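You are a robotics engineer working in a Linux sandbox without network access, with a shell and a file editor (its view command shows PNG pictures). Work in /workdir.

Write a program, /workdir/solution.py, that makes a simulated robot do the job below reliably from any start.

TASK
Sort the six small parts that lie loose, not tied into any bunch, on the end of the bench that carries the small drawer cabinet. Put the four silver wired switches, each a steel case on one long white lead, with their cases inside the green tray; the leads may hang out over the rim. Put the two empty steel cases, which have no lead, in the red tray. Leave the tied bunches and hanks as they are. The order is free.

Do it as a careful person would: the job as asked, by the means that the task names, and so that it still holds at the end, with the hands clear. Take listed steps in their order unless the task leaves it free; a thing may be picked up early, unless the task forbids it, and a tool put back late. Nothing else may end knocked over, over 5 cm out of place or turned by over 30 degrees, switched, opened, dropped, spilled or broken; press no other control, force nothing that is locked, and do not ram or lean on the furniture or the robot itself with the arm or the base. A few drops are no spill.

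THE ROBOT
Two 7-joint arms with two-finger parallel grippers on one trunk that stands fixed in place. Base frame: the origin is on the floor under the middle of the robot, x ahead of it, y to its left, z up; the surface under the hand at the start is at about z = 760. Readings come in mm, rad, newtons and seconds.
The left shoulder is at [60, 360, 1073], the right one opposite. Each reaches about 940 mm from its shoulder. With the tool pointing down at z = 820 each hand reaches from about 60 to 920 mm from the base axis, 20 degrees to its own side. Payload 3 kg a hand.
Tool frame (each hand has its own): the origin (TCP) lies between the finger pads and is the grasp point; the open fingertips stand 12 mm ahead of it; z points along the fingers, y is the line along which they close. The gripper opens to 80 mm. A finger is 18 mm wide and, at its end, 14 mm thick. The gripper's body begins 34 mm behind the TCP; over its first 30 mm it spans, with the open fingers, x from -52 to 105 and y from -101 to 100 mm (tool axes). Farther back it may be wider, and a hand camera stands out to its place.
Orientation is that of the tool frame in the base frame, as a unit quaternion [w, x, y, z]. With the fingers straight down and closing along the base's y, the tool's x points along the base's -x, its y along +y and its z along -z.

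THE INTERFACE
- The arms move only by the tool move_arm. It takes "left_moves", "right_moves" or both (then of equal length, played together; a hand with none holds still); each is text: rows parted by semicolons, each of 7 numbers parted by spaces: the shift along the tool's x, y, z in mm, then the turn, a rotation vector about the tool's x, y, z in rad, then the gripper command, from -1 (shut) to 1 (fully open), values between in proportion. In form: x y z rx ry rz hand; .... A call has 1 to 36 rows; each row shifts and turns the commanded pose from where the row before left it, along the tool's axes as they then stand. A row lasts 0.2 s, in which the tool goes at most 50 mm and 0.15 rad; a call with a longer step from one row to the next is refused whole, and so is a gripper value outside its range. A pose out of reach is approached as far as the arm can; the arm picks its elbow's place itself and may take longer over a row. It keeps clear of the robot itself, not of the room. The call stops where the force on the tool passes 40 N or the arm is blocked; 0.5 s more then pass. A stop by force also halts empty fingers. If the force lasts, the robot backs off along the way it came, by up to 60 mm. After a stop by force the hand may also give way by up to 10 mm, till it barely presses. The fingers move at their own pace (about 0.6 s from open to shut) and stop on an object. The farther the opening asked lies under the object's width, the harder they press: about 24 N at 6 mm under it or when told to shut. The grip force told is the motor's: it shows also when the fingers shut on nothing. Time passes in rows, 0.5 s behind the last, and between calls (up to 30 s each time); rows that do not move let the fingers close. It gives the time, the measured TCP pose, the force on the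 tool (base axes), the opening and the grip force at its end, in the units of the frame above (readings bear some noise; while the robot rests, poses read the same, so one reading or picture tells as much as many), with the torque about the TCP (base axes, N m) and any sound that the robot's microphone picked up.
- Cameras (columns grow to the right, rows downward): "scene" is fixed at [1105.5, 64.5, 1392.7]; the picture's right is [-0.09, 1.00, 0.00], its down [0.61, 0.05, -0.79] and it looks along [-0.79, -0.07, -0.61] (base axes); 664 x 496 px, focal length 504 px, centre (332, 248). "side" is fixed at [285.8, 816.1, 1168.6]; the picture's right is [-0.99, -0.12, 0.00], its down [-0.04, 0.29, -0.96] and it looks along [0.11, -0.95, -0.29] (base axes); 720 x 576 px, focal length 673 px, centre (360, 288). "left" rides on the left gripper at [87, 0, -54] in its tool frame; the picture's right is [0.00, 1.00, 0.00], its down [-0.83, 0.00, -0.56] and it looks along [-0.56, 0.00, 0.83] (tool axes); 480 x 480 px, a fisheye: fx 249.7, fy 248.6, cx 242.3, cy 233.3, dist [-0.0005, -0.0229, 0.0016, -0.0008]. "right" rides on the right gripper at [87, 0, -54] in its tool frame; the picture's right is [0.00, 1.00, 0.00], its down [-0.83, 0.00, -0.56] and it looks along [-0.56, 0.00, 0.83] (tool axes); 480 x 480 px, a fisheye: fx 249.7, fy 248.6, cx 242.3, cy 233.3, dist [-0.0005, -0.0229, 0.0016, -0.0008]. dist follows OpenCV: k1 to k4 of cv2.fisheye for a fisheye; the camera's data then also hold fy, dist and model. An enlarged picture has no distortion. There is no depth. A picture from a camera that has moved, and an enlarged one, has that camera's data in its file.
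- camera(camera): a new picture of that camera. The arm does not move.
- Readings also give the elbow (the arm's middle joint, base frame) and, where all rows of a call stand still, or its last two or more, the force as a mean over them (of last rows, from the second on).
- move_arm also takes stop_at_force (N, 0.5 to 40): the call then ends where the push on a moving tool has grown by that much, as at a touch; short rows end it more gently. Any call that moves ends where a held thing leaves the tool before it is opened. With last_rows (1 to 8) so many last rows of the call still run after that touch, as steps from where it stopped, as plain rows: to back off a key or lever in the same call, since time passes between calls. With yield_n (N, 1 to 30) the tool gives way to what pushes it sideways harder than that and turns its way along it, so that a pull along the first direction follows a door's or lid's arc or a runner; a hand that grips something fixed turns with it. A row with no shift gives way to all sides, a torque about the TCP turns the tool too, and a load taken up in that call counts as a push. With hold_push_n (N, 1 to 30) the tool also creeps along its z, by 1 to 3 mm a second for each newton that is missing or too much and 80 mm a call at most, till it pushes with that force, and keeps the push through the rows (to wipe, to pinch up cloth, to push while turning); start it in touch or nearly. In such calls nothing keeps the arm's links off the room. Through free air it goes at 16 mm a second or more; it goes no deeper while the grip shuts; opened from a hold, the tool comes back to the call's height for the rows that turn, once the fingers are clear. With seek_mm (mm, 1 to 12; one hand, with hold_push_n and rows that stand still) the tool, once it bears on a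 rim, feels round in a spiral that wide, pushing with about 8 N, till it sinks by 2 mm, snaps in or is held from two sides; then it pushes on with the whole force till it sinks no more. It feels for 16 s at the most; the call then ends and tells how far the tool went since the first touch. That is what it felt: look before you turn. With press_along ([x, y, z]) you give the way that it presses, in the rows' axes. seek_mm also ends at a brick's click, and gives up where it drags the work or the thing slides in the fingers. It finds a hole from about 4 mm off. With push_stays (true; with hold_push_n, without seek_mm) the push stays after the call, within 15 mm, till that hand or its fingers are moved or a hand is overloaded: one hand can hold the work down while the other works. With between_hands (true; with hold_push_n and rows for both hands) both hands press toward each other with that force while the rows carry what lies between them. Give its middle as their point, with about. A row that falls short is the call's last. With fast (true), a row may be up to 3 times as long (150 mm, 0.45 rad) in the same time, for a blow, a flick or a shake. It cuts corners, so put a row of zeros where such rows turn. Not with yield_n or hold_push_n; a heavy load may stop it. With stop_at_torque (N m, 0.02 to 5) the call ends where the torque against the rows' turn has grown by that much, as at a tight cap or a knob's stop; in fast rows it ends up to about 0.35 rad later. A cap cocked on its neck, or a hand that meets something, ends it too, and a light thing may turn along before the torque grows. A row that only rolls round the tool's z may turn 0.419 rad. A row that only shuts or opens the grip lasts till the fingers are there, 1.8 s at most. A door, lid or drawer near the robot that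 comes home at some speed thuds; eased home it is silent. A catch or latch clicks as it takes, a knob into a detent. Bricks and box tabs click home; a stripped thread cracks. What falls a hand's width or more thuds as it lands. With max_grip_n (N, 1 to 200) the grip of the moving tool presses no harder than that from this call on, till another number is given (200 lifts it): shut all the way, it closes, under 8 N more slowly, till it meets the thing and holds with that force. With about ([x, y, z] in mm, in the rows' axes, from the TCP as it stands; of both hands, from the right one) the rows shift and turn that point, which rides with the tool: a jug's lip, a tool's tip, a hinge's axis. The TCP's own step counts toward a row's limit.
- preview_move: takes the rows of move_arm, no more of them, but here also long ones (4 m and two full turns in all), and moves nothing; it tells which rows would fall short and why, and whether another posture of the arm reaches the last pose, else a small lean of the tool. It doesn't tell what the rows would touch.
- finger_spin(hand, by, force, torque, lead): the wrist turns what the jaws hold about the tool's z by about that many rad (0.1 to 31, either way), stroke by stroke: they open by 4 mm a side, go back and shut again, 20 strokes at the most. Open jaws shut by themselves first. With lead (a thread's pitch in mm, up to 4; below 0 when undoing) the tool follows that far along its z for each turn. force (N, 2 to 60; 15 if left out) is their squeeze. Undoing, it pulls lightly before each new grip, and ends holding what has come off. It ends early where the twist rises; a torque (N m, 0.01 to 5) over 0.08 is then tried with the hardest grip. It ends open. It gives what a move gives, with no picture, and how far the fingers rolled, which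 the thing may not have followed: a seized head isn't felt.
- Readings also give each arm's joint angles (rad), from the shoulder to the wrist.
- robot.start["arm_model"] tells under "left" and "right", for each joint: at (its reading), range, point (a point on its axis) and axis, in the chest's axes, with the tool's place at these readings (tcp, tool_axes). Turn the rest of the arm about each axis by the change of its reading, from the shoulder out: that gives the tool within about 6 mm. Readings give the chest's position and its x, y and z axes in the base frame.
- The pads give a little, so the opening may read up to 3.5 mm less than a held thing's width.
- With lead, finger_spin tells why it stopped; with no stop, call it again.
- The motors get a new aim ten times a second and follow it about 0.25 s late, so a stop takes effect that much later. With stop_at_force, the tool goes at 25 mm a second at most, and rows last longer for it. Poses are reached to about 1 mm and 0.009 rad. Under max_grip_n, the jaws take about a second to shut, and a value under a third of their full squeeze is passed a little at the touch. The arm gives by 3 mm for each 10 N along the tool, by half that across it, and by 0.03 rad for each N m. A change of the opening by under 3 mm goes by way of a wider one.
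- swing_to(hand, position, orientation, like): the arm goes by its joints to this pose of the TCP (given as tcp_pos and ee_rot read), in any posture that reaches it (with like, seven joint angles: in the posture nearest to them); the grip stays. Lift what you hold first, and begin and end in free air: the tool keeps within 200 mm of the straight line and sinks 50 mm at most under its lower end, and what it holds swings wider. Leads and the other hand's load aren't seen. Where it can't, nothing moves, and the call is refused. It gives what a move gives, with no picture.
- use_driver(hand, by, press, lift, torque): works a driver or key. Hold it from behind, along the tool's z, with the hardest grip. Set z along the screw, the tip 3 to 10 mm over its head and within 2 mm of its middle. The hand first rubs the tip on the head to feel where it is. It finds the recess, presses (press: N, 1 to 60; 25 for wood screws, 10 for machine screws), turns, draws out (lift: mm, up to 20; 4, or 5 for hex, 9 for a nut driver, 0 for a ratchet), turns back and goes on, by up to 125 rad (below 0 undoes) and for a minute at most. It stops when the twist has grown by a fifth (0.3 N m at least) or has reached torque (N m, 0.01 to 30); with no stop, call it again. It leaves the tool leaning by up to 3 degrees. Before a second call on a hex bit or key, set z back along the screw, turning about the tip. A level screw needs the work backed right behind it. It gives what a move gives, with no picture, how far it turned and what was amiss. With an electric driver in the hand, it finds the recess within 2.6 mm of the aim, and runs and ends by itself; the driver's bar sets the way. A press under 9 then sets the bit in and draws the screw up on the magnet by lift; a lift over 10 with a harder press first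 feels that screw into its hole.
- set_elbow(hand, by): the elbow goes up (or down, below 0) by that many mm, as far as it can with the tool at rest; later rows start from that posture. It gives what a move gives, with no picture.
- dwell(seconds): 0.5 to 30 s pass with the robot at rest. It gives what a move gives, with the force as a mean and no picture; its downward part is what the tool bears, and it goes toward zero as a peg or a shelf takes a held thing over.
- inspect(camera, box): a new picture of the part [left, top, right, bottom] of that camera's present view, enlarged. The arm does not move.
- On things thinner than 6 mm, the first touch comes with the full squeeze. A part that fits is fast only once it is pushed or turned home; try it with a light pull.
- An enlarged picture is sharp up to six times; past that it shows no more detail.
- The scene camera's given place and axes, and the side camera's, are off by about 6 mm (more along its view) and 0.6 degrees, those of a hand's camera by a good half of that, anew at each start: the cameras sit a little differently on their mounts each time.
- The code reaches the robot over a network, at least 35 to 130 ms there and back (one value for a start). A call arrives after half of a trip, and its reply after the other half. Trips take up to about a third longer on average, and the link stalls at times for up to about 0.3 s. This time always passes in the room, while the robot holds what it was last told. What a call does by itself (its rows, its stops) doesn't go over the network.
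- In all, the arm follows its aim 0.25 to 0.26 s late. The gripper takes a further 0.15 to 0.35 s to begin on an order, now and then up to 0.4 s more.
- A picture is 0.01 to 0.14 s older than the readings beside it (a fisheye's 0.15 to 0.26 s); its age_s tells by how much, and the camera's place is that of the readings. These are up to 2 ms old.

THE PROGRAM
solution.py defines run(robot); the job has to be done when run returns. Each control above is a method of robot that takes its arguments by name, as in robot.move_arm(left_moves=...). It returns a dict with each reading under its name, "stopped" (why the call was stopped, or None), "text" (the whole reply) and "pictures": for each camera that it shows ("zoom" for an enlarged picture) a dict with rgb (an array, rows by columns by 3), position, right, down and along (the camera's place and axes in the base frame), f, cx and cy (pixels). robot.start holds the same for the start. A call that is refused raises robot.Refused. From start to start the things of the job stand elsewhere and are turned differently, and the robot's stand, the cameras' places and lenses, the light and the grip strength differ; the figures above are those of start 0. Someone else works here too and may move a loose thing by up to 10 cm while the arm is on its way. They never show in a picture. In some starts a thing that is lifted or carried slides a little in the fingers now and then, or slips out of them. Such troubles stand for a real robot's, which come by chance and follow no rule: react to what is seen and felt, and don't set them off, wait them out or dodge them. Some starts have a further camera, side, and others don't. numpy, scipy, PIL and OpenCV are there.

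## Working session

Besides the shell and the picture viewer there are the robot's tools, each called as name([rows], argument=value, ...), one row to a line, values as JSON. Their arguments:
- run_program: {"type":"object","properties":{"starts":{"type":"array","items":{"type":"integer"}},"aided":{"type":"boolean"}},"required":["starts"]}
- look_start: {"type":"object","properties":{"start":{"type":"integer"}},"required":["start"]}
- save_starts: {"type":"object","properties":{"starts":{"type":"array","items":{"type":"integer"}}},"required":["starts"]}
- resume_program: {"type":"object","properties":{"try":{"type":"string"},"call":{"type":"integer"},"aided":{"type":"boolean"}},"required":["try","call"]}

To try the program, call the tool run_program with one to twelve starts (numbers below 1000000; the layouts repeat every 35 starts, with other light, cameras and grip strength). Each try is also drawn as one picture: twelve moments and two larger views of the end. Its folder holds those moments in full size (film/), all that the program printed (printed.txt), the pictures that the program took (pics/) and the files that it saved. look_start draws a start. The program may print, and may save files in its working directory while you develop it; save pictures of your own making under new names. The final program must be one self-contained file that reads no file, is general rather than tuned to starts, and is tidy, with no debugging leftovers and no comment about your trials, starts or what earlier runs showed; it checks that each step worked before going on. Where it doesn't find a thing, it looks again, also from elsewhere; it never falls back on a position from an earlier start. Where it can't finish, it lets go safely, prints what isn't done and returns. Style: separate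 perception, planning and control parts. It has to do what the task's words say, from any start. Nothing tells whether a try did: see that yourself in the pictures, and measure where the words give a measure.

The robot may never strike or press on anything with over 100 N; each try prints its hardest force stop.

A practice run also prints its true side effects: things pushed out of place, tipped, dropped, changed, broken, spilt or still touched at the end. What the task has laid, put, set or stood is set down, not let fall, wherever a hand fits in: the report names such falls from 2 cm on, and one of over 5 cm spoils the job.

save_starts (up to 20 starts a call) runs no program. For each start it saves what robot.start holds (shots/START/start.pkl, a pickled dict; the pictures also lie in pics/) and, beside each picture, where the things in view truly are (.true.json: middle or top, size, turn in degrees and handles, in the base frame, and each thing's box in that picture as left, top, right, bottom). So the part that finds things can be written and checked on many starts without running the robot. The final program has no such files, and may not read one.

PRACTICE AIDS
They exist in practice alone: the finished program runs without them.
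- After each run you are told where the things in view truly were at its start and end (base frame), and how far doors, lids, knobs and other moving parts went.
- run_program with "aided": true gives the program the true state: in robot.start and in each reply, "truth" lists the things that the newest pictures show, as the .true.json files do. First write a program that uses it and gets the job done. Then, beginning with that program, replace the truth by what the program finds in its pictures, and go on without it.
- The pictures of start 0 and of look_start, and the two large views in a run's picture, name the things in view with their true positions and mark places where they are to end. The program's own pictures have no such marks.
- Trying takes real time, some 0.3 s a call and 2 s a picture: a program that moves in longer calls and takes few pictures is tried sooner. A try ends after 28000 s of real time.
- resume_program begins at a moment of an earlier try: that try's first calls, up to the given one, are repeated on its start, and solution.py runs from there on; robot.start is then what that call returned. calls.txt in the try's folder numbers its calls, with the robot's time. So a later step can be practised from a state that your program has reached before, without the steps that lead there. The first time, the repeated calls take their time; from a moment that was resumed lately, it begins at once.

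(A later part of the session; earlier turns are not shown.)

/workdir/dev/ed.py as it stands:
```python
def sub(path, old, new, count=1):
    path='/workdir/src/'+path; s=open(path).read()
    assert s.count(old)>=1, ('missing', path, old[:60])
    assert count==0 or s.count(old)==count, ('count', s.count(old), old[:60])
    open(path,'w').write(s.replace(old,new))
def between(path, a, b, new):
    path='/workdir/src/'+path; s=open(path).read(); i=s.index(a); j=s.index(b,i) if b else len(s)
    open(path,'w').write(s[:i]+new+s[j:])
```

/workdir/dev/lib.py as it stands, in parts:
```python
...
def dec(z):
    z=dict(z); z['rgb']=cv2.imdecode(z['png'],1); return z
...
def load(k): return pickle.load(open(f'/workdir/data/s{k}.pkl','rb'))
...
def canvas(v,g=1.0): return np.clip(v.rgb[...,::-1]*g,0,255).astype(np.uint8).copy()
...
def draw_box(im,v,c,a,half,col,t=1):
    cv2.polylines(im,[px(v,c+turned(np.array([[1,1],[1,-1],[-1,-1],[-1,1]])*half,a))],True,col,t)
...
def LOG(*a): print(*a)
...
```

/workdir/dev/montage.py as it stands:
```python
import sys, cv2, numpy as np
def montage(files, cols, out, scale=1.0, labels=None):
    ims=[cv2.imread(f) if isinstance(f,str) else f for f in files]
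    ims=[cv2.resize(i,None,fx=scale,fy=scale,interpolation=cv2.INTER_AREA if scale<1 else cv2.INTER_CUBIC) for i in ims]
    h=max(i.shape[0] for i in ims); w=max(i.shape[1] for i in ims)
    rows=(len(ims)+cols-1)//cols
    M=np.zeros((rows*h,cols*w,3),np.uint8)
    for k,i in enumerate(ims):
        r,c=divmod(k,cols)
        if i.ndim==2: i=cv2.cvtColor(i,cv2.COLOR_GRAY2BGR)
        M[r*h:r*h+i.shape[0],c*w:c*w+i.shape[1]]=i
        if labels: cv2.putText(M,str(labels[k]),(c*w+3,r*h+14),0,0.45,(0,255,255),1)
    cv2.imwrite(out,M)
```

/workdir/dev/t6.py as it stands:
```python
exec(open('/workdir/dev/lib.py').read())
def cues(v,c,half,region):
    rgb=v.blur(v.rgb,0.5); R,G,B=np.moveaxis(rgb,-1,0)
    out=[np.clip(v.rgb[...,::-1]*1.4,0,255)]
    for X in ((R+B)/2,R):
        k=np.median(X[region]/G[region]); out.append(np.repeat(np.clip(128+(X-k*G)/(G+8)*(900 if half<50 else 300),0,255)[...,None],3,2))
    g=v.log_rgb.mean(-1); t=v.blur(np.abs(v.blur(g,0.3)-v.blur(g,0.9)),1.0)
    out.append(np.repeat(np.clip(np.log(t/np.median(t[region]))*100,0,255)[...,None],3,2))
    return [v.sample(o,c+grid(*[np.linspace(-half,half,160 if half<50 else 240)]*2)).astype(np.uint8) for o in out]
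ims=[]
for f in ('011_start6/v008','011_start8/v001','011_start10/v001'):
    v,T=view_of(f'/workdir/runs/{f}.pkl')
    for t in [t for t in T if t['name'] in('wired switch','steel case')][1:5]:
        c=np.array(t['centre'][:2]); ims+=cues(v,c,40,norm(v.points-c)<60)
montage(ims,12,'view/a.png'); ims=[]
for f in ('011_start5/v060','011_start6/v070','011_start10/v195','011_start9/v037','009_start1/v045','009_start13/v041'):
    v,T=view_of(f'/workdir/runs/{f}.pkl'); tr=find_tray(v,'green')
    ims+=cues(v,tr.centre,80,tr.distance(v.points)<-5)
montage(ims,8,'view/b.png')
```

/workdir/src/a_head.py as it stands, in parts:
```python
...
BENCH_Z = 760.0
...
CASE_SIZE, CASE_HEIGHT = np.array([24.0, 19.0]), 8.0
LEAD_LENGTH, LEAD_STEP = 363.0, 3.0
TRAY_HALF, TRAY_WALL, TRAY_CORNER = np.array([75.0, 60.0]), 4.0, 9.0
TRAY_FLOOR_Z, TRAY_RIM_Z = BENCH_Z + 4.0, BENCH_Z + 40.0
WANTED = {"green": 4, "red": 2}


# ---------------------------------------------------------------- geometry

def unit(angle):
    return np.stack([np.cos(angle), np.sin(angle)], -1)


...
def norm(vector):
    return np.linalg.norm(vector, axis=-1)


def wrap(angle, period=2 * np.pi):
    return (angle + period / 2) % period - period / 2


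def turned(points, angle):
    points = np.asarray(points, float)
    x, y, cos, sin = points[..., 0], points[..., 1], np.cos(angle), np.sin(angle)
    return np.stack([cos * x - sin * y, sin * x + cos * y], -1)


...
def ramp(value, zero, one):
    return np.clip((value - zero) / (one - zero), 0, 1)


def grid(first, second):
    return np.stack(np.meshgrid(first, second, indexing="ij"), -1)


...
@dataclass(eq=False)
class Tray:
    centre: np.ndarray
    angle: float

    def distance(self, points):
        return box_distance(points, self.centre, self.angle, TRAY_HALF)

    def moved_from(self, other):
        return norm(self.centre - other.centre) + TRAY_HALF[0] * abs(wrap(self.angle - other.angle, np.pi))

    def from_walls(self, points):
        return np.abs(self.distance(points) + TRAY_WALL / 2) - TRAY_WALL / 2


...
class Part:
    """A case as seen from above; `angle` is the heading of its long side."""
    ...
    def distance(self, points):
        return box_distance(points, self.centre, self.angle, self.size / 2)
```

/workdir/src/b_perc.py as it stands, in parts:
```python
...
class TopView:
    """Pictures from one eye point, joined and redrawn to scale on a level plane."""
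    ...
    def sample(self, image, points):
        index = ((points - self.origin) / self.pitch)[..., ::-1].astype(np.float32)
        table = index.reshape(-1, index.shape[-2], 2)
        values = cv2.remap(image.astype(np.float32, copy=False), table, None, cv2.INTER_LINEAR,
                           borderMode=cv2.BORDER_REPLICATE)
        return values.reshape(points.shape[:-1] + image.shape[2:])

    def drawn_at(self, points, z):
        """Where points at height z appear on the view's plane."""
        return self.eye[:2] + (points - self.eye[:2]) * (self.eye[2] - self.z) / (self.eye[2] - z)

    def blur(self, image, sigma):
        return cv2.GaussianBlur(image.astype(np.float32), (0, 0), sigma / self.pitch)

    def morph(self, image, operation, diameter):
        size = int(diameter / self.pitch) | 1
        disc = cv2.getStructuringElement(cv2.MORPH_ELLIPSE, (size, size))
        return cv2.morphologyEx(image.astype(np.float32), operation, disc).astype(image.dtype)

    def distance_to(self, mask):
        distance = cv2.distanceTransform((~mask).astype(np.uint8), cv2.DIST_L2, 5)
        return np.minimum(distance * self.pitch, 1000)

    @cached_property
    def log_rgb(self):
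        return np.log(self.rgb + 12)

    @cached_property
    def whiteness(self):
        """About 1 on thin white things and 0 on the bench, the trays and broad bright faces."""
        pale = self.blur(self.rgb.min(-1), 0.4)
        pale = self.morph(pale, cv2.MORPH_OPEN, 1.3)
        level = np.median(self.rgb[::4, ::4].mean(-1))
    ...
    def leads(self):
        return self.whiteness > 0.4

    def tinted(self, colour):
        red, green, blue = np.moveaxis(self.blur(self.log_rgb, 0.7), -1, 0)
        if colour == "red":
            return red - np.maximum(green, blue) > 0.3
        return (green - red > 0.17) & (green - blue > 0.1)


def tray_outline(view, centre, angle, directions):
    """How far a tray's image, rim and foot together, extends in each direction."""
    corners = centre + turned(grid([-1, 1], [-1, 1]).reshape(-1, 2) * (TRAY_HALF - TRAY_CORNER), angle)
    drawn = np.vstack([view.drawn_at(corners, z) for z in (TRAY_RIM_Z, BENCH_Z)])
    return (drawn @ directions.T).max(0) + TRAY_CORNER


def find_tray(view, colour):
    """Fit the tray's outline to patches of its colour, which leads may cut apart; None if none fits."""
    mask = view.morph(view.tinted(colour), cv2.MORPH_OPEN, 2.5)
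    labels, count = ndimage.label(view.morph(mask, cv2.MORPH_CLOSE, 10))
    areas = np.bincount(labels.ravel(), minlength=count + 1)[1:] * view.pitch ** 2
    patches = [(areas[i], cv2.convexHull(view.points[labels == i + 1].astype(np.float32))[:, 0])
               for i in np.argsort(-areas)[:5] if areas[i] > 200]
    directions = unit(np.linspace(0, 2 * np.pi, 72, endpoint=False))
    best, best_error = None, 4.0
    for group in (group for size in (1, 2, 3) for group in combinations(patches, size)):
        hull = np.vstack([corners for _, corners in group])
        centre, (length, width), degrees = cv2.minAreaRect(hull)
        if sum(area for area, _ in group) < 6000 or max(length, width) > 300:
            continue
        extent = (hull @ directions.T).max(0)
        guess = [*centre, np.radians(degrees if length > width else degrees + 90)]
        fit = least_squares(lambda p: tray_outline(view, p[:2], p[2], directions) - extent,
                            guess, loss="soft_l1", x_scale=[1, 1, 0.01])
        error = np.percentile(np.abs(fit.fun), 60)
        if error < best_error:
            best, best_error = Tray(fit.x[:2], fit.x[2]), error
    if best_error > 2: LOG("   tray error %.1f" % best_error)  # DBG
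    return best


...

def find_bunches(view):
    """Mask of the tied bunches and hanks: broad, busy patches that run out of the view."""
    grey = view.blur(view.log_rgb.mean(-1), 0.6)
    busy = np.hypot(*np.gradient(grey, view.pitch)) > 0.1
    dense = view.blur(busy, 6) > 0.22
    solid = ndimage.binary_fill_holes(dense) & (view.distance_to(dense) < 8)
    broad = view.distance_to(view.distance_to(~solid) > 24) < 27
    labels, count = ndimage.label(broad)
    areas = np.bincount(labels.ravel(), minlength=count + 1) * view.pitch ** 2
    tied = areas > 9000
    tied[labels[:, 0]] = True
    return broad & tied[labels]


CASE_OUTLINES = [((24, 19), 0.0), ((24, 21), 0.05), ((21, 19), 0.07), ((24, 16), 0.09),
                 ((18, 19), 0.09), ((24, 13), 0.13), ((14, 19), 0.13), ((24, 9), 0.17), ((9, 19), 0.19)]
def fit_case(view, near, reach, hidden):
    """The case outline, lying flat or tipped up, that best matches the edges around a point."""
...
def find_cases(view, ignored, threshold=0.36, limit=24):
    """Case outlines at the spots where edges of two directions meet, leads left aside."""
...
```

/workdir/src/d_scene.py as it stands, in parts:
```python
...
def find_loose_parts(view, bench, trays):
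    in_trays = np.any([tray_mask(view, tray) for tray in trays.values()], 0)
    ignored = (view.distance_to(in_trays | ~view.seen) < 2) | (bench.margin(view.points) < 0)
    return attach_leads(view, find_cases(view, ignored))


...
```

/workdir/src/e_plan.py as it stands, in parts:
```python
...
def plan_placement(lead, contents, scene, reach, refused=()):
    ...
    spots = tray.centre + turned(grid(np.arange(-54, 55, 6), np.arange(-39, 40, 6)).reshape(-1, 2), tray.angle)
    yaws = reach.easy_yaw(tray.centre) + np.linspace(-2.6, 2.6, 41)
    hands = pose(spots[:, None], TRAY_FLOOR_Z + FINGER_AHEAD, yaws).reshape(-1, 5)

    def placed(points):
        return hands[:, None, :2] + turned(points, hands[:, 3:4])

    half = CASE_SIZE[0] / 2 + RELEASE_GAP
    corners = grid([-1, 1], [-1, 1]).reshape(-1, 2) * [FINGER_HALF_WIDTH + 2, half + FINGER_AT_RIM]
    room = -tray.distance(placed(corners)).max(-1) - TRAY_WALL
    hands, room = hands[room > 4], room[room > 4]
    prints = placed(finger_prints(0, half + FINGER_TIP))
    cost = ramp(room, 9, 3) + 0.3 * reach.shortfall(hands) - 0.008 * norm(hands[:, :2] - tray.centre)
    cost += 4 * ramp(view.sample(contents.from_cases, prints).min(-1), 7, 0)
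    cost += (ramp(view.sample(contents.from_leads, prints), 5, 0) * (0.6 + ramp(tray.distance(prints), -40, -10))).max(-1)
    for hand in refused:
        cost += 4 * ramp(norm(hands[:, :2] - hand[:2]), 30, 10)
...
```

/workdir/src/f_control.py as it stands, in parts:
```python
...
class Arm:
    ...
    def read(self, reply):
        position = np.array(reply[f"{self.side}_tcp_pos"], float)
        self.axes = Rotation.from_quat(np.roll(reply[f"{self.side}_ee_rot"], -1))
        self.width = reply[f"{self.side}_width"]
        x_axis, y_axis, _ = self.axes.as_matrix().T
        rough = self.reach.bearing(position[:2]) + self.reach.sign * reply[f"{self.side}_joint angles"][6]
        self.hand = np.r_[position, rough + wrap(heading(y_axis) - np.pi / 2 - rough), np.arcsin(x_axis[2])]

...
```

View /workdir/view/a.png

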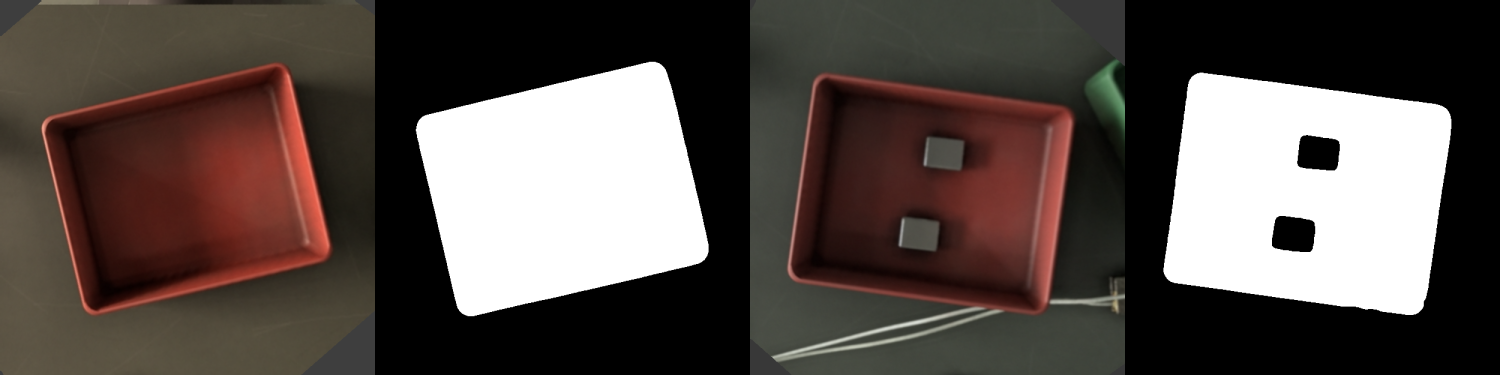

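```bash
cd /workdir; cat > dev/t8.py <<'E'
exec(open('/workdir/dev/lib.py').read())
np.set_printoptions(suppress=True,precision=1,linewidth=200)
D=unit(np.linspace(0, 2 * np.pi, 72, endpoint=False))
def outl(view,p):
    corners = p[:2] + turned(grid([-1, 1], [-1, 1]).reshape(-1, 2) * (p[3:5] - p[5]), p[2])
    drawn = np.vstack([view.drawn_at(corners, z) for z in (TRAY_RIM_Z,)])
    return (drawn @ D.T).max(0) + p[5]
for run in sorted(glob.glob('runs/009*')+glob.glob('runs/011*')):
    out=[]
    for f in sorted(glob.glob(run+'/v*.pkl'))[:30]:
        P,patch,T=pickle.load(open(f,'rb'))
        if patch[2]!=0.4: continue
        for t in T:
            if t['name'] in('red parts tray',):
                c=np.array(t['top'][:2])
                if norm(c-patch[0])<30:
                    v=TopView([dec(p) for p in P],*patch)
                    m=v.morph(v.tinted('red'),cv2.MORPH_OPEN,2.5); e=(v.points[m][::3]@D.T).max(0)
                    fit=least_squares(lambda p:outl(v,p)-e,[*c,np.radians(t['yaw']),75,60,9])
                    out.append(str(fit.x[3:]))
    print(run[5:],' '.join(out[:2]+out[-2:]))
E
python3 dev/t8.py
```

```text
009_start0 [75.1 60.4 10. ] [75.3 60.5 10.3] [75.1 60.2  9.9] [75.1 60.3 10. ]
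009_start1 [77.  61.8  9.8] [77.2 61.9 10. ] [77.1 61.8  9.9] [77.2 61.9 10.2]
009_start13 [74.9 59.9  8.4] [74.9 59.9  8.5] [74.8 59.9  8.9] [74.8 59.9  8.6]
011_start0 [75.1 60.3  9.8] [75.4 60.5 10.1] [76.5 61.5 10.1] [76.6 61.6  9.9]
011_start10 [76.9 61.6  9.1] [76.9 61.6  9.2] [76.9 61.6  9. ] [77.  61.7  9.5]
011_start2 [77.  61.8  9.9] [77.1 61.9 10. ] [73.9 59.4  9.7] [73.9 59.3  9.9]
011_start3 [75.7 60.7  9.4] [75.7 60.7  9.2] [75.7 61.  10. ] [75.5 60.7  9.6]
011_start4 [73.8 59.5  9.3] [73.5 59.3  8.5] [73.7 59.3  8.8] [80.  64.3  9.9]
011_start5 [75.6 60.9 10.1] [75.6 60.9 10.2] [75.7 60.9 10.3] [75.6 60.9 10.1]
011_start6 [75.8 60.6  9. ] [76.  60.6  9.1] [75.8 60.5  9.1] [76.  60.7  9.4]
011_start7 [75.6 60.5  9.6] [75.6 60.8  9.8] [75.5 60.7  9.9] [75.5 60.7  9.6]
011_start8 [78.1 62.9 10.3] [78.1 62.9 10.3] [78.2 62.9 10.4] [78.1 62.9 10.2]
011_start9 [77.6 62.3 10.4] [77.6 62.3 10.7] [74.8 60.1 10.2] [74.8 60.   9.9]
```

```bash
cd /workdir; cat > /tmp/e.py <<'E'
exec(open('/workdir/dev/ed.py').read())
sub('a_head.py','np.array([75.0, 60.0]), 4.0, 9.0','np.array([75.0, 60.0]), 4.0, 10.0')
sub('a_head.py','''class Tray:
    centre: np.ndarray
    angle: float
''','''class Tray:
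    """A tray as seen from above; `scale` is how much larger it looked than it is."""
    centre: np.ndarray
    angle: float
    scale: float

    def corners(self, inset=0.0):
        return self.centre + self.scale * turned(CORNERS * (TRAY_HALF - inset), self.angle)
''')
sub('a_head.py','''# ---------------------------------------------------------------- geometry
''','''# ---------------------------------------------------------------- geometry

CORNERS = np.array([[-1, -1], [-1, 1], [1, -1], [1, 1]])

''')
between('b_perc.py','def tray_outline','def find_tray','''def drawn_corners(view, tray, inset=0.0):
    """Where the corners of a tray's rim and foot appear in a view."""
    return np.vstack([view.drawn_at(tray.corners(inset), z) for z in (TRAY_RIM_Z, BENCH_Z)])


''')
between('b_perc.py','    best, best_error = None, 4.0','def find_bunches','''
    def misfit(values, extent):
        corners = drawn_corners(view, Tray(values[:2], *values[2:]), TRAY_CORNER)
        return (corners @ directions.T).max(0) + TRAY_CORNER - extent

    best, best_error = None, 3.5
    for group in (group for size in (1, 2, 3) for group in combinations(patches, size)):
        hull = np.vstack([corners for _, corners in group])
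        centre, (length, width), degrees = cv2.minAreaRect(hull)
        if sum(area for area, _ in group) < 6000 or max(length, width) > 300:
            continue
        guess = [*centre, np.radians(degrees if length > width else degrees + 90), 1.0]
        fit = least_squares(misfit, guess, args=[(hull @ directions.T).max(0)], loss="soft_l1", x_scale="jac")
        error = np.percentile(np.abs(fit.fun), 60) + 200 * (fit.x[3] - 1) ** 2
        if error < best_error:
            best, best_error = Tray(fit.x[:2], *fit.x[2:]), error
    if best_error > 2: LOG("   tray error %.1f" % best_error)  # DBG
    return best


def tray_mask(view, tray):
    hull = cv2.convexHull(np.int32((drawn_corners(view, tray) - view.origin)[:, ::-1] / view.pitch + 0.5))
    return cv2.fillConvexPoly(np.zeros(view.seen.shape, np.uint8), hull, 1) > 0


''')
sub('e_plan.py','grid([-1, 1], [-1, 1]).reshape(-1, 2) * [','CORNERS * [')
E
python3 /tmp/e.py; cat > dev/t8.py <<'E'
exec(open('/workdir/dev/lib.py').read())
np.set_printoptions(suppress=True,precision=1,linewidth=200)
import os
for run in sorted(glob.glob('runs/009*')+glob.glob('runs/011*')):
    out={}
    for f in sorted(glob.glob(run+'/v*.pkl'))[:45]:
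        P,patch,T=pickle.load(open(f,'rb'))
        if patch[2]==0.25: continue
        if patch[2]==0.5 and len(out.get(0.5,[]))>3 and int(f[-7:-4])<30: continue
        v=None
        for t in T:
            if t['name'] in('red parts tray','green parts tray'):
                c=np.array(t['top'][:2])
                if norm(c-patch[0])<30 or patch[2]==0.5:
                    v=v or TopView([dec(p) for p in P],*patch)
                    q=find_tray(v,t['name'].split()[0])
                    if q is None: print('NONE',f,patch[2]); continue
                    out.setdefault(patch[2],[]).append([norm(q.centre-c),abs(np.degrees(wrap(q.angle-np.radians(t['yaw']),np.pi))),100*q.scale])
    print(run[5:],' '.join('%s: %s %.1f'%(k,np.max(o,0),np.min(o,0)[2]) for k,o in out.items()))
E
time python3 dev/t8.py; python3 dev/t6.py
```

```text
009_start0 0.5: [  3.    1.3 100.3] 99.0 0.4: [  2.    0.6 100.7] 100.2 0.8: [  1.5   0.8 100.7] 98.6
009_start1 0.5: [  8.9   0.6 102.4] 100.2 0.4: [  4.4   0.4 103.7] 102.7 0.8: [  1.8   1.  105.2] 100.0
009_start13 0.5: [  2.2   0.3 100.8] 100.6 0.4: [  4.7   0.9 101.1] 100.5 0.8: [  1.9   1.2 101. ] 98.8
011_start0 0.5: [  3.1   1.4 100.4] 99.0 0.4: [  2.4   0.7 102.9] 100.2 0.8: [  3.6   0.7 102.8] 98.8
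011_start10 0.5: [  2.9   0.8 102. ] 100.2 0.4: [  4.3   0.3 103.7] 102.3 0.8: [  3.9   0.6 104.9] 99.4
011_start2 0.5: [  3.    0.2 101.6] 101.4 0.4: [  2.2   0.4 103.5] 98.6 0.8: [  3.9   0.6 102.6] 100.8
011_start3 0.5: [  6.3   0.4 101.1] 100.7 0.4: [  3.4   0.5 102. ] 101.3 0.8: [  3.7   1.1 103. ] 101.1
011_start4 0.5: [  3.7   0.6 100.4] 100.0 0.4: [  4.4   0.4 108.2] 99.0 0.8: [ 2.7  0.1 97.9] 96.3
   tray error 2.1
011_start5 0.5: [  5.    0.7 101.3] 100.3 0.4: [  3.9   0.7 101.7] 101.2 0.8: [  4.5   1.1 102.5] 99.4
011_start6 0.5: [  7.1   0.5 101.1] 99.1 0.4: [  4.2   0.5 102.3] 101.7 0.8: [  2.5   0.5 103.1] 100.8
011_start7 0.5: [  2.3   0.7 101.3] 99.6 0.4: [  3.9   0.7 101.6] 101.2 0.8: [  2.9   0.9 102.1] 98.6
011_start8 0.5: [  6.3   0.4 103.2] 100.6 0.4: [  1.9   0.2 105.3] 105.1
   tray error 2.2
011_start9 0.5: [  6.8   1.2 102.5] 101.4 0.4: [  3.7   1.4 104.1] 99.6 0.8: [  5.6   1.9 105.8] 96.4
real	1m29.041s
user	1m48.272s
sys	0m5.619s
```

View /workdir/view/b.png

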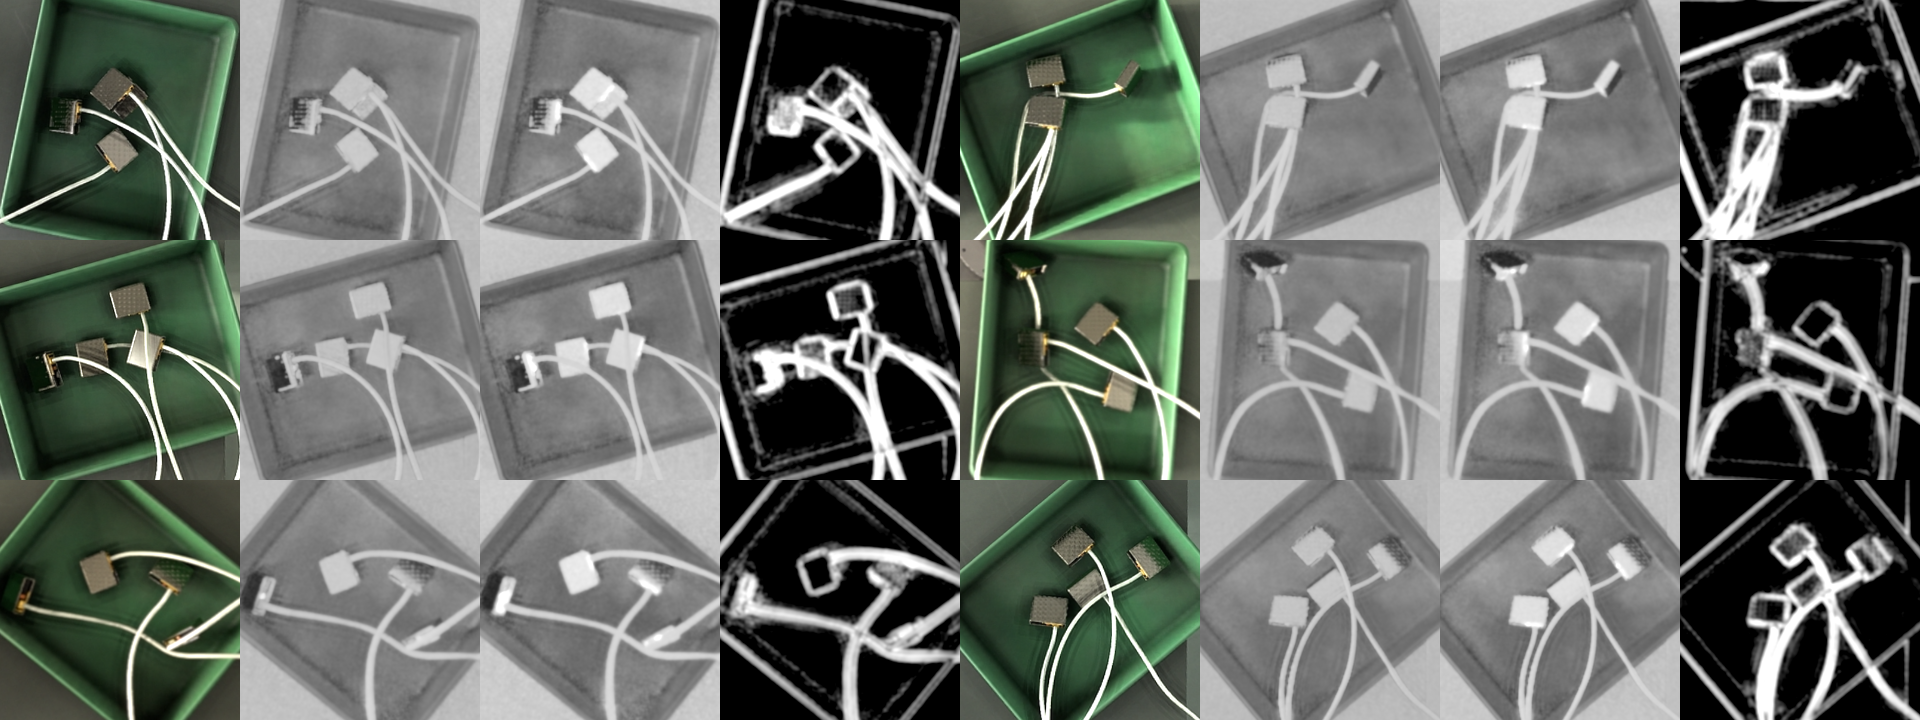

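```bash
cd /workdir; grep -h -c . runs/011*/dbg.txt | tr '\n' ' '; grep SETBACK runs/011*/dbg.txt runs/009*/dbg.txt | sed 's/: *[0-9]* SET/ SET/' | sort | uniq -c; cat > dev/t9.py <<'E'
exec(open('/workdir/dev/lib.py').read())
# crop benchmark: small views around true cases
np.set_printoptions(suppress=True,precision=2,linewidth=200)
import os
out=[]
for run in sorted(glob.glob('runs/'+sys.argv[1])):
    seen={}
    for f in sorted(glob.glob(run+'/v*.pkl')):
        P,patch,T=pickle.load(open(f,'rb'))
        if patch[2] not in (0.25,0.5): continue
        trays=[Tray(np.array(t['top'][:2]),np.radians(t['yaw']),1) for t in T if t['name'] in('red parts tray','green parts tray')]
        v=None
        for t in T:
            if t['name'] in('wired switch','steel case'):
                c=np.array(t['centre'][:2])
                if any(q.distance(c)<0 for q in trays): continue
                if patch[2]==0.25 and norm(c-patch[0])>20: continue
                key=(patch[2],tuple(np.round(c/4)),round(t['yaw']/10))
                if seen.get(key,0)>=(1 if patch[2]==0.5 else 2): continue
                seen[key]=seen.get(key,0)+1
                v=v or TopView([dec(p) for p in P],*patch)
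                i0=np.maximum(((c-55-v.origin)/v.pitch).astype(int),0); n=int(110/v.pitch)
                sl=(slice(i0[0],i0[0]+n),slice(i0[1],i0[1]+n))
                out.append((f[5:-4],t,dict(pitch=v.pitch,z=v.z,eye=v.eye,origin=v.origin+i0*v.pitch,rgb=v.rgb[sl].astype(np.float16),seen=v.seen[sl].copy())))
pickle.dump(out,open('/workdir/data/crops_%s.pkl'%sys.argv[2],'wb')); print(len(out))
E
time python3 dev/t9.py '0[01][19]_*' a
cat >> dev/lib.py <<'E'
def crops(pattern='*'):
    for fn in sorted(glob.glob('/workdir/data/crops_%s.pkl'%pattern)):
        for f,t,dd in pickle.load(open(fn,'rb')):
            v=TopView.__new__(TopView); v.__dict__.update(dd); v.rgb=v.rgb.astype(np.float32)
            v.points=v.origin+grid(*(np.arange(n)*v.pitch for n in v.seen.shape)); yield f,t,v
E
cat > dev/t10.py <<'E'
exec(open('/workdir/dev/lib.py').read())
np.set_printoptions(suppress=True,precision=2,linewidth=200)
R={}
for f,t,v in crops():
    c=np.array(t['centre'][:2]); 
    p=fit_case(v,c,5,(v.distance_to(v.leads)<1.3).astype(np.float32))
    pts=p.centre+grid(*[np.arange(-31,31.1,.5)]*2); d=p.distance(pts); clear=v.sample(v.distance_to(v.leads),pts)>1.5
    r,g,b=np.moveaxis(v.sample(v.blur(v.rgb,0.6),pts),-1,0)
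    res={}
    for n,X in (('rb',(r+b)/2),('r',r),('b',b),('rrb',(2*r+b)/3)): res[n]=(X-np.median(X/g)*g)/(g+8)
    res['both']=np.hypot(res['r'],res['b'])
    for n,x in res.items():
        x=np.abs(x); R.setdefault((t['name'][0],v.pitch,n),[]).append([np.median(x[(d<-1)&clear]),np.percentile(x[(d>1.5)&(d<12)&clear],85),np.median(x)])
for k in sorted(R):
    a=np.array(R[k])*100; print(k,len(a),'in',np.percentile(a[:,0],[0,10,50]),'out85',np.percentile(a[:,1],[50,90,100]),'mad',np.percentile(a[:,2],[10,50,90]),'ratio',np.percentile(a[:,0]/a[:,1],[0,10,50]))
E
time python3 dev/t10.py
```

```text
81 425 32 78 33 130 150 76 254 88       4 runs/009_start0/dbg.txt SETBACK the green tray is not where it was
      2 runs/009_start0/dbg.txt SETBACK the hand did not get where it should
      1 runs/009_start13/dbg.txt SETBACK the green tray is not where it was
      5 runs/011_start10/dbg.txt SETBACK no part lies where one was seen
      1 runs/011_start10/dbg.txt SETBACK the part slipped out of the fingers
      1 runs/011_start4/dbg.txt SETBACK the red tray is not where it was
      1 runs/011_start6/dbg.txt SETBACK the part slipped out of the fingers
     36 runs/011_start8/dbg.txt SETBACK the red tray is not where it was
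156
('s', 0.25, 'b') 25 in [2.81 2.98 3.24] out85 [0.71 1.03 1.12] mad [0.31 0.41 0.54] ratio [2.92 3.18 5.18]
('s', 0.25, 'both') 25 in [5.26 5.59 6.03] out85 [0.91 1.43 1.52] mad [0.47 0.56 0.67] ratio [3.83 4.3  6.3 ]
('s', 0.25, 'r') 25 in [2.85 3.17 4.66] out85 [0.57 0.87 1.1 ] mad [0.26 0.3  0.35] ratio [2.93 4.41 8.3 ]
('s', 0.25, 'rb') 25 in [3.68 3.86 4.16] out85 [0.53 0.58 0.67] mad [0.24 0.3  0.38] ratio [6.26 6.54 7.81]
('s', 0.25, 'rrb') 25 in [3.61 3.81 4.19] out85 [0.52 0.58 0.65] mad [0.23 0.29 0.34] ratio [6.44 7.17 8.41]
('s', 0.5, 'b') 26 in [0.53 2.51 4.71] out85 [0.94 1.39 1.76] mad [0.35 0.42 0.62] ratio [0.65 2.5  4.66]
('s', 0.5, 'both') 26 in [5.22 5.46 6.16] out85 [1.36 1.7  2.09] mad [0.58 0.71 0.92] ratio [2.88 3.85 4.77]
('s', 0.5, 'r') 26 in [0.66 2.22 4.14] out85 [0.84 1.04 1.34] mad [0.35 0.42 0.57] ratio [0.66 2.67 4.58]
('s', 0.5, 'rb') 26 in [3.6  3.7  4.17] out85 [0.79 0.95 1.17] mad [0.3  0.38 0.48] ratio [3.46 4.44 5.52]
('s', 0.5, 'rrb') 26 in [3.01 3.39 4.22] out85 [0.75 0.93 0.97] mad [0.3  0.39 0.47] ratio [3.56 4.73 5.42]
('w', 0.25, 'b') 49 in [0.67 0.89 2.89] out85 [0.75 1.02 1.92] mad [0.34 0.43 0.57] ratio [0.35 1.21 3.94]
('w', 0.25, 'both') 49 in [6.11 7.48 8.07] out85 [0.94 1.29 2.25] mad [0.53 0.64 0.79] ratio [2.71 6.06 8.65]
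('w', 0.25, 'r') 49 in [2.73 6.85 7.52] out85 [0.63 0.88 1.01] mad [0.3  0.37 0.5 ] ratio [ 4.47  7.74 12.15]
('w', 0.25, 'rb') 49 in [0.99 1.86 2.37] out85 [0.53 0.63 1.01] mad [0.28 0.33 0.38] ratio [1.34 3.23 4.45]
('w', 0.25, 'rrb') 49 in [1.73 3.74 4.15] out85 [0.54 0.6  0.98] mad [0.26 0.32 0.42] ratio [3.1  5.77 7.92]
('w', 0.5, 'b') 56 in [0.27 1.4  3.26] out85 [0.94 1.33 1.8 ] mad [0.37 0.43 0.59] ratio [0.29 1.13 3.3 ]
('w', 0.5, 'both') 56 in [6.39 7.41 8.43] out85 [1.25 1.89 2.27] mad [0.62 0.73 0.95] ratio [3.02 4.65 6.63]
('w', 0.5, 'r') 56 in [1.32 6.73 7.74] out85 [0.87 1.3  1.8 ] mad [0.4  0.47 0.66] ratio [1.57 5.88 8.95]
('w', 0.5, 'rb') 56 in [0.56 1.81 2.3 ] out85 [0.72 0.86 1.19] mad [0.3  0.38 0.48] ratio [1.19 2.29 3.26]
('w', 0.5, 'rrb') 56 in [1.78 3.54 4.11] out85 [0.74 0.86 1.24] mad [0.32 0.41 0.51] ratio [3.14 4.37 5.54]
real	0m18.707s
user	0m23.962s
sys	0m1.874s

real	0m14.657s
user	0m14.560s
sys	0m0.284s
```

```bash
cd /workdir; cp -r src /tmp/src_old; cat > /tmp/e.py <<'E'
exec(open('/workdir/dev/ed.py').read())
between('b_perc.py','CASE_OUTLINES =',None,'''# Outlines of a case that lies flat or is tipped up, and a penalty for the less likely ones.
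CASE_OUTLINES = [((24, 19), 0.0), ((24, 21), 0.06), ((21, 19), 0.05), ((24, 16), 0.06),
                 ((18, 19), 0.06), ((24, 13), 0.08), ((14, 19), 0.08), ((24, 9), 0.1), ((9, 19), 0.11)]


class CaseFinder:
    """Finds steel cases on one surface by their edges and by their hue, which a shadow lacks."""
    STEP, MARGIN = 0.5, 32

    def __init__(self, view, surface, ignored=False):
        self.view = view
        self.visible = ~((view.distance_to(view.leads) < 1.3) | ignored)
        self.steel = self.hue_departure(surface & self.visible) * self.visible
        self.layers = np.dstack([self.visible, self.steel - 0.5 * self.visible]).astype(np.float32)

    def hue_departure(self, surface):
        """1 where the hue clearly differs from that of the surface around, 0 where it doesn't."""
        if not surface.any():
            return np.zeros(surface.shape, np.float32)
        rgb = self.view.blur(self.view.rgb, 0.6)
        green = rgb[..., 1] + 0.1
        hues, trust = rgb[..., ::2] / green[..., None], green / (green + 8)
        usual = np.median(hues[surface], 0)
        for _ in range(3):
            departure = norm(hues - usual) * trust
            departure /= np.median(departure[surface]) + 0.003
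            alike = surface * np.exp(-(departure / 2) ** 2) + 1e-6
            sums = self.view.broad_blur(np.dstack([hues * alike[..., None], alike]), 20)
            usual = sums[..., :2] / sums[..., 2:]
        return ramp(departure, 2.2, 5.0)

    def edge_sums(self, patch, visible):
        smooth = cv2.GaussianBlur(patch, (0, 0), 1.0 / self.STEP, sigmaY=0.3 / self.STEP)
        slope = np.abs(np.gradient(smooth, self.STEP, axis=0)).max(-1)
        slope = ndimage.maximum_filter1d(slope, 3, axis=0) * 0.6 + slope * 0.4
        return np.cumsum(visible * slope / (slope + 0.12) + (1 - visible) * 0.3, 1)

    def fit_at(self, near, reach, angle):
        span = int(reach / self.STEP) + self.MARGIN
        points = near + turned(grid(*[np.arange(-span, span + 1) * self.STEP] * 2), angle)
        patch, layers = (self.view.sample(image, points) for image in (self.view.log_rgb, self.layers))
        across = self.edge_sums(patch, layers[..., 0])
        along = self.edge_sums(np.ascontiguousarray(patch.swapaxes(0, 1)), layers[..., 0].T)

        def window(image, row=0, column=0):
            return image[self.MARGIN + row:row - self.MARGIN, self.MARGIN + column:column - self.MARGIN]

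        def side_pair(sums, apart, length):
            a, b = apart // 2, length // 2 - 1
            return [(window(sums, row, b) - window(sums, row, -b - 1)) / (2 * b + 1) for row in (-a, a)]

        fits = []
        for (outline, penalty), quarter in product(CASE_OUTLINES, (0, 1)):
            rows, columns = (int(size / self.STEP) for size in np.roll(outline, quarter))
            sides = np.array(side_pair(across, rows, columns) + [s.T for s in side_pair(along, columns, rows)])
            steel = window(cv2.blur(layers, (columns + 1, rows + 1)))[..., 1] * np.prod(outline / CASE_SIZE)
            score = 0.65 * sides.mean(0) + 0.35 * sides.min(0) + 0.8 * steel - penalty
            peak = np.unravel_index(score.argmax(), score.shape)
            fits.append(Part(window(points)[peak], angle + quarter * np.pi / 2, np.array(outline, float),
                             float(score[peak]), self.view.z - CASE_HEIGHT))
        return max(fits, key=lambda part: part.score)

    def fit(self, near, reach):
        """The outline that best matches a case within `reach` of a point."""
        def best_of(angles):
            return max((self.fit_at(near, reach, angle) for angle in angles), key=lambda part: part.score)

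        rough = best_of(np.radians(np.arange(0, 90, 6)))
        return best_of(rough.angle + np.radians([-3, -1.5, 0, 1.5, 3]))

    def find_all(self, limit=16):
        view = self.view
        mass = view.blur(view.morph(self.steel, cv2.MORPH_OPEN, 3), 6)
        peaks = (mass == ndimage.maximum_filter(mass, int(12 / view.pitch))) & (mass > 0.12)
        spots = view.points[peaks][np.argsort(-mass[peaks])[:limit]]
        cases = []
        for case in sorted((self.fit(spot, 10) for spot in spots), key=lambda case: -case.score):
            if case.score > LEAST_SCORE and all(other.distance(case.centre) > 4 for other in cases):
                cases.append(case)
        return cases


''')
sub('a_head.py','WANTED =','LEAST_SCORE, SURE_SCORE = 0.2, 0.6\nWANTED =')
sub('b_perc.py','''    def morph(self''','''    def broad_blur(self, image, sigma):
        small = cv2.resize(image.astype(np.float32), None, fx=1 / 8, fy=1 / 8, interpolation=cv2.INTER_AREA)
        return cv2.resize(self.blur(small, sigma / 8), image.shape[1::-1])

    def morph(self''')
sub('d_scene.py','find_cases(view, ignored))','CaseFinder(view, ~ignored, ignored).find_all())')
E
python3 /tmp/e.py
cat > dev/t10.py <<'E'
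exec(open('/workdir/dev/lib.py').read())
np.set_printoptions(suppress=True,precision=2,linewidth=200)
R={}; ims=[]
for f,t,v in crops():
    c=np.array(t['centre'][:2]); 
    F=CaseFinder(v,~(v.tinted('red')|v.tinted('green'))&v.seen); p=F.fit(c+[3,-3],12)
    da=abs(np.degrees(wrap(p.angle-np.radians(t['yaw']),np.pi)))
    R.setdefault((t['name'][0],v.pitch),[]).append([p.score,norm(p.centre-c),da])
    if da>4 or norm(p.centre-c)>(3 if v.pitch==.25 else 9) or p.score<.65:
        im=canvas(v,1.4); draw_box(im,v,p.centre,p.angle,p.size/2,(0,255,0)); pts=c+grid(*[np.linspace(-30,30,150)]*2)
        ims+=[v.sample(im,pts).astype(np.uint8),np.repeat(v.sample(F.steel*255,pts)[...,None],3,2).astype(np.uint8)]
        print(f,t['name'][0],v.pitch,t.get('tilt'),p.size,'%.2f'%p.score,p.centre-c,round(da))
for k in sorted(R):
    a=np.array(R[k]); print(k,len(a),'score',np.percentile(a[:,0],[0,10,50]),'pos',np.percentile(a[:,1],[50,90,100]),'ang',np.percentile(a[:,2],[50,90,100]))
montage(ims,12,'view/a.png')
E
time python3 dev/t10.py
```

```text
009_start0/v001 s 0.5 0 [24. 19.] 1.00 [3.21 1.74] 7
009_start0/v001 s 0.5 0 [24. 19.] 0.95 [0.38 2.06] 5
009_start0/v041 w 0.5 20 [24. 19.] 1.03 [0.27 1.31] 5
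009_start0/v048 w 0.25 20 [24. 19.] 0.96 [-0.48  0.48] 5
009_start0/v051 w 0.5 16 [24. 19.] 1.05 [0.65 0.84] 4
009_start1/v001 s 0.5 0 [24. 19.] 1.00 [-0.73 -8.53] 7
009_start1/v005 s 0.25 0 [24. 19.] 0.96 [-0.08 -0.4 ] 5
009_start1/v010 w 0.25 0 [24. 19.] 0.94 [-0.99  3.35] 0
009_start1/v015 w 0.25 1 [24. 19.] 0.93 [0.25 3.55] 1
009_start1/v017 w 0.25 1 [24. 19.] 1.02 [0.13 2.39] 5
009_start1/v022 w 0.25 0 [24. 19.] 0.93 [0.51 3.77] 2
009_start13/v001 s 0.5 0 [24. 19.] 0.96 [-1.58 -0.75] 5
009_start13/v017 w 0.25 55 [24. 19.] 0.78 [-0.64 -0.35] 6
011_start0/v001 s 0.5 0 [24. 19.] 1.01 [3.34 1.73] 6
011_start0/v001 s 0.5 0 [24. 19.] 0.96 [0.51 2.13] 6
011_start10/v022 s 0.25 0 [24. 19.] 0.99 [-0.66  0.44] 6
011_start2/v012 w 0.25 0 [24. 19.] 0.86 [-0.13  1.41] 4
011_start3/v001 s 0.5 0 [24. 19.] 0.98 [ 3.64 -3.92] 7
011_start3/v001 s 0.5 0 [24. 19.] 0.97 [ 4.08 -3.3 ] 6
011_start4/v001 w 0.5 14 [24. 19.] 0.87 [-1.  1.] 4
011_start5/v001 s 0.5 0 [24. 19.] 0.99 [ 3. -3.] 5
011_start5/v001 s 0.5 0 [24. 19.] 0.98 [ 3.49 -2.88] 5
011_start5/v001 w 0.5 14 [24. 19.] 1.04 [ 3.84 -3.54] 8
011_start5/v005 s 0.25 0 [24. 19.] 0.98 [-0.84  0.36] 6
011_start5/v012 w 0.25 14 [24. 19.] 0.99 [-0.64 -0.35] 5
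011_start5/v027 s 0.25 0 [24. 19.] 0.98 [0.03 0.35] 4
011_start7/v001 s 0.5 0 [24. 19.] 1.00 [0.02 3.36] 5
011_start9/v001 s 0.5 0 [24. 19.] 1.01 [-1.61  3.61] 7
011_start9/v001 s 0.5 0 [24. 19.] 0.97 [-0.19  4.23] 7
011_start9/v005 s 0.25 0 [24. 19.] 1.03 [-0.12  0.4 ] 5
('s', 0.25) 25 score [0.79 0.81 0.97] pos [0.81 1.66 2.55] ang [1.5 5.  5.5]
('s', 0.5) 26 score [0.75 0.88 0.97] pos [3.83 6.39 8.56] ang [3.75 6.75 7.  ]
('w', 0.25) 49 score [0.78 0.82 0.92] pos [0.95 2.68 3.8 ] ang [1.  3.2 6. ]
('w', 0.5) 56 score [0.66 0.76 0.89] pos [3.53 6.26 7.66] ang [1. 3. 8.]
real	0m22.132s
user	0m21.689s
sys	0m0.527s
```

View /workdir/view/a.png

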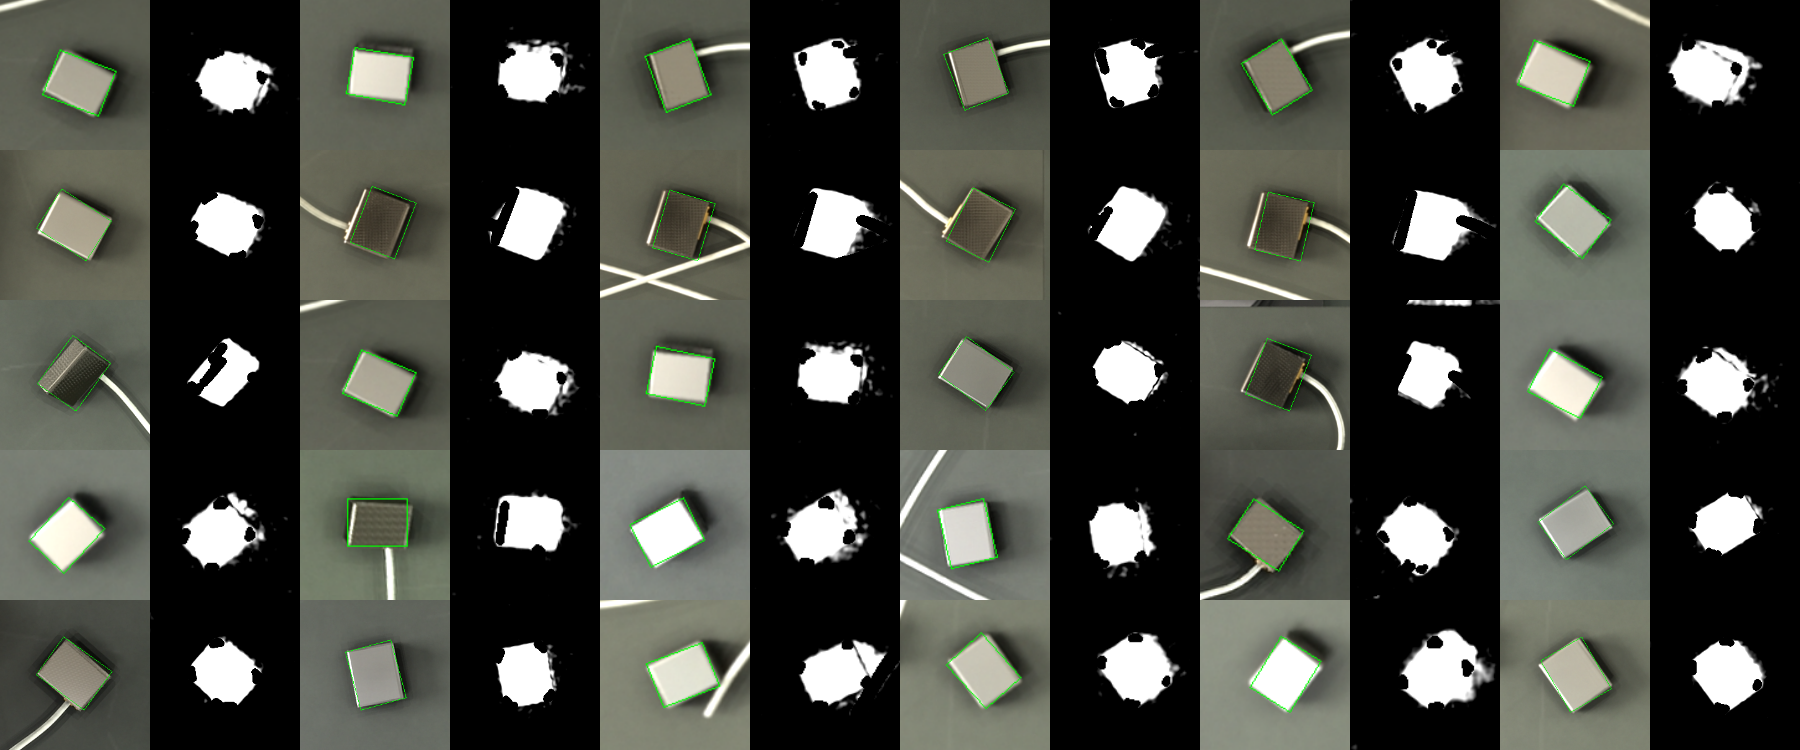

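```bash
cd /workdir; cat > /tmp/e.py <<'E'
exec(open('/workdir/dev/ed.py').read())
sub('b_perc.py','''        return self.whiteness > 0.4
''','''        """Mask of the white leads, without the small glints on the cases."""
        labels, areas = self.patches(self.whiteness > 0.25)
        return (self.whiteness > 0.4) & (areas[labels] > 45)
''')
sub('b_perc.py','''    @cached_property
    def log_rgb''','''    def patches(self, mask):
        """Labels of a mask's connected patches, and the area that goes with each label."""
        labels = ndimage.label(mask)[0]
        return labels, np.bincount(labels[mask], minlength=1) * self.pitch ** 2

    @cached_property
    def log_rgb''')
sub('b_perc.py','''    labels, count = ndimage.label(view.morph(mask, cv2.MORPH_CLOSE, 10))
    areas = np.bincount(labels.ravel(), minlength=count + 1)[1:] * view.pitch ** 2
''','''    labels, areas = view.patches(view.morph(mask, cv2.MORPH_CLOSE, 10))
''')
sub('b_perc.py','labels == i + 1','labels == i')
sub('b_perc.py','''    labels, count = ndimage.label(broad)
    areas = np.bincount(labels.ravel(), minlength=count + 1) * view.pitch ** 2
''','''    labels, areas = view.patches(broad)
''')
sub('b_perc.py','''        slope = ndimage.maximum_filter1d(slope, 3, axis=0) * 0.6 + slope * 0.4
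''','')
sub('b_perc.py','(1 - visible) * 0.3, 1)','(1 - visible) * 0.4, 1)')
E
python3 /tmp/e.py; python3 dev/t10.py
```

```text
011_start6/v001 w 0.5 46 [24.  9.] 0.65 [3.11 0.16] 0
('s', 0.25) 25 score [0.93 1.05 1.21] pos [0.64 0.9  0.97] ang [0.5 1.3 2. ]
('s', 0.5) 26 score [0.85 0.9  1.18] pos [4.24 6.57 8.57] ang [0.5 1.5 1.5]
('w', 0.25) 49 score [0.73 0.87 1.05] pos [0.74 1.25 1.5 ] ang [0.5 2.  3. ]
('w', 0.5) 56 score [0.65 0.81 0.96] pos [3.17 5.88 6.5 ] ang [0.5 1.5 3.5]
```

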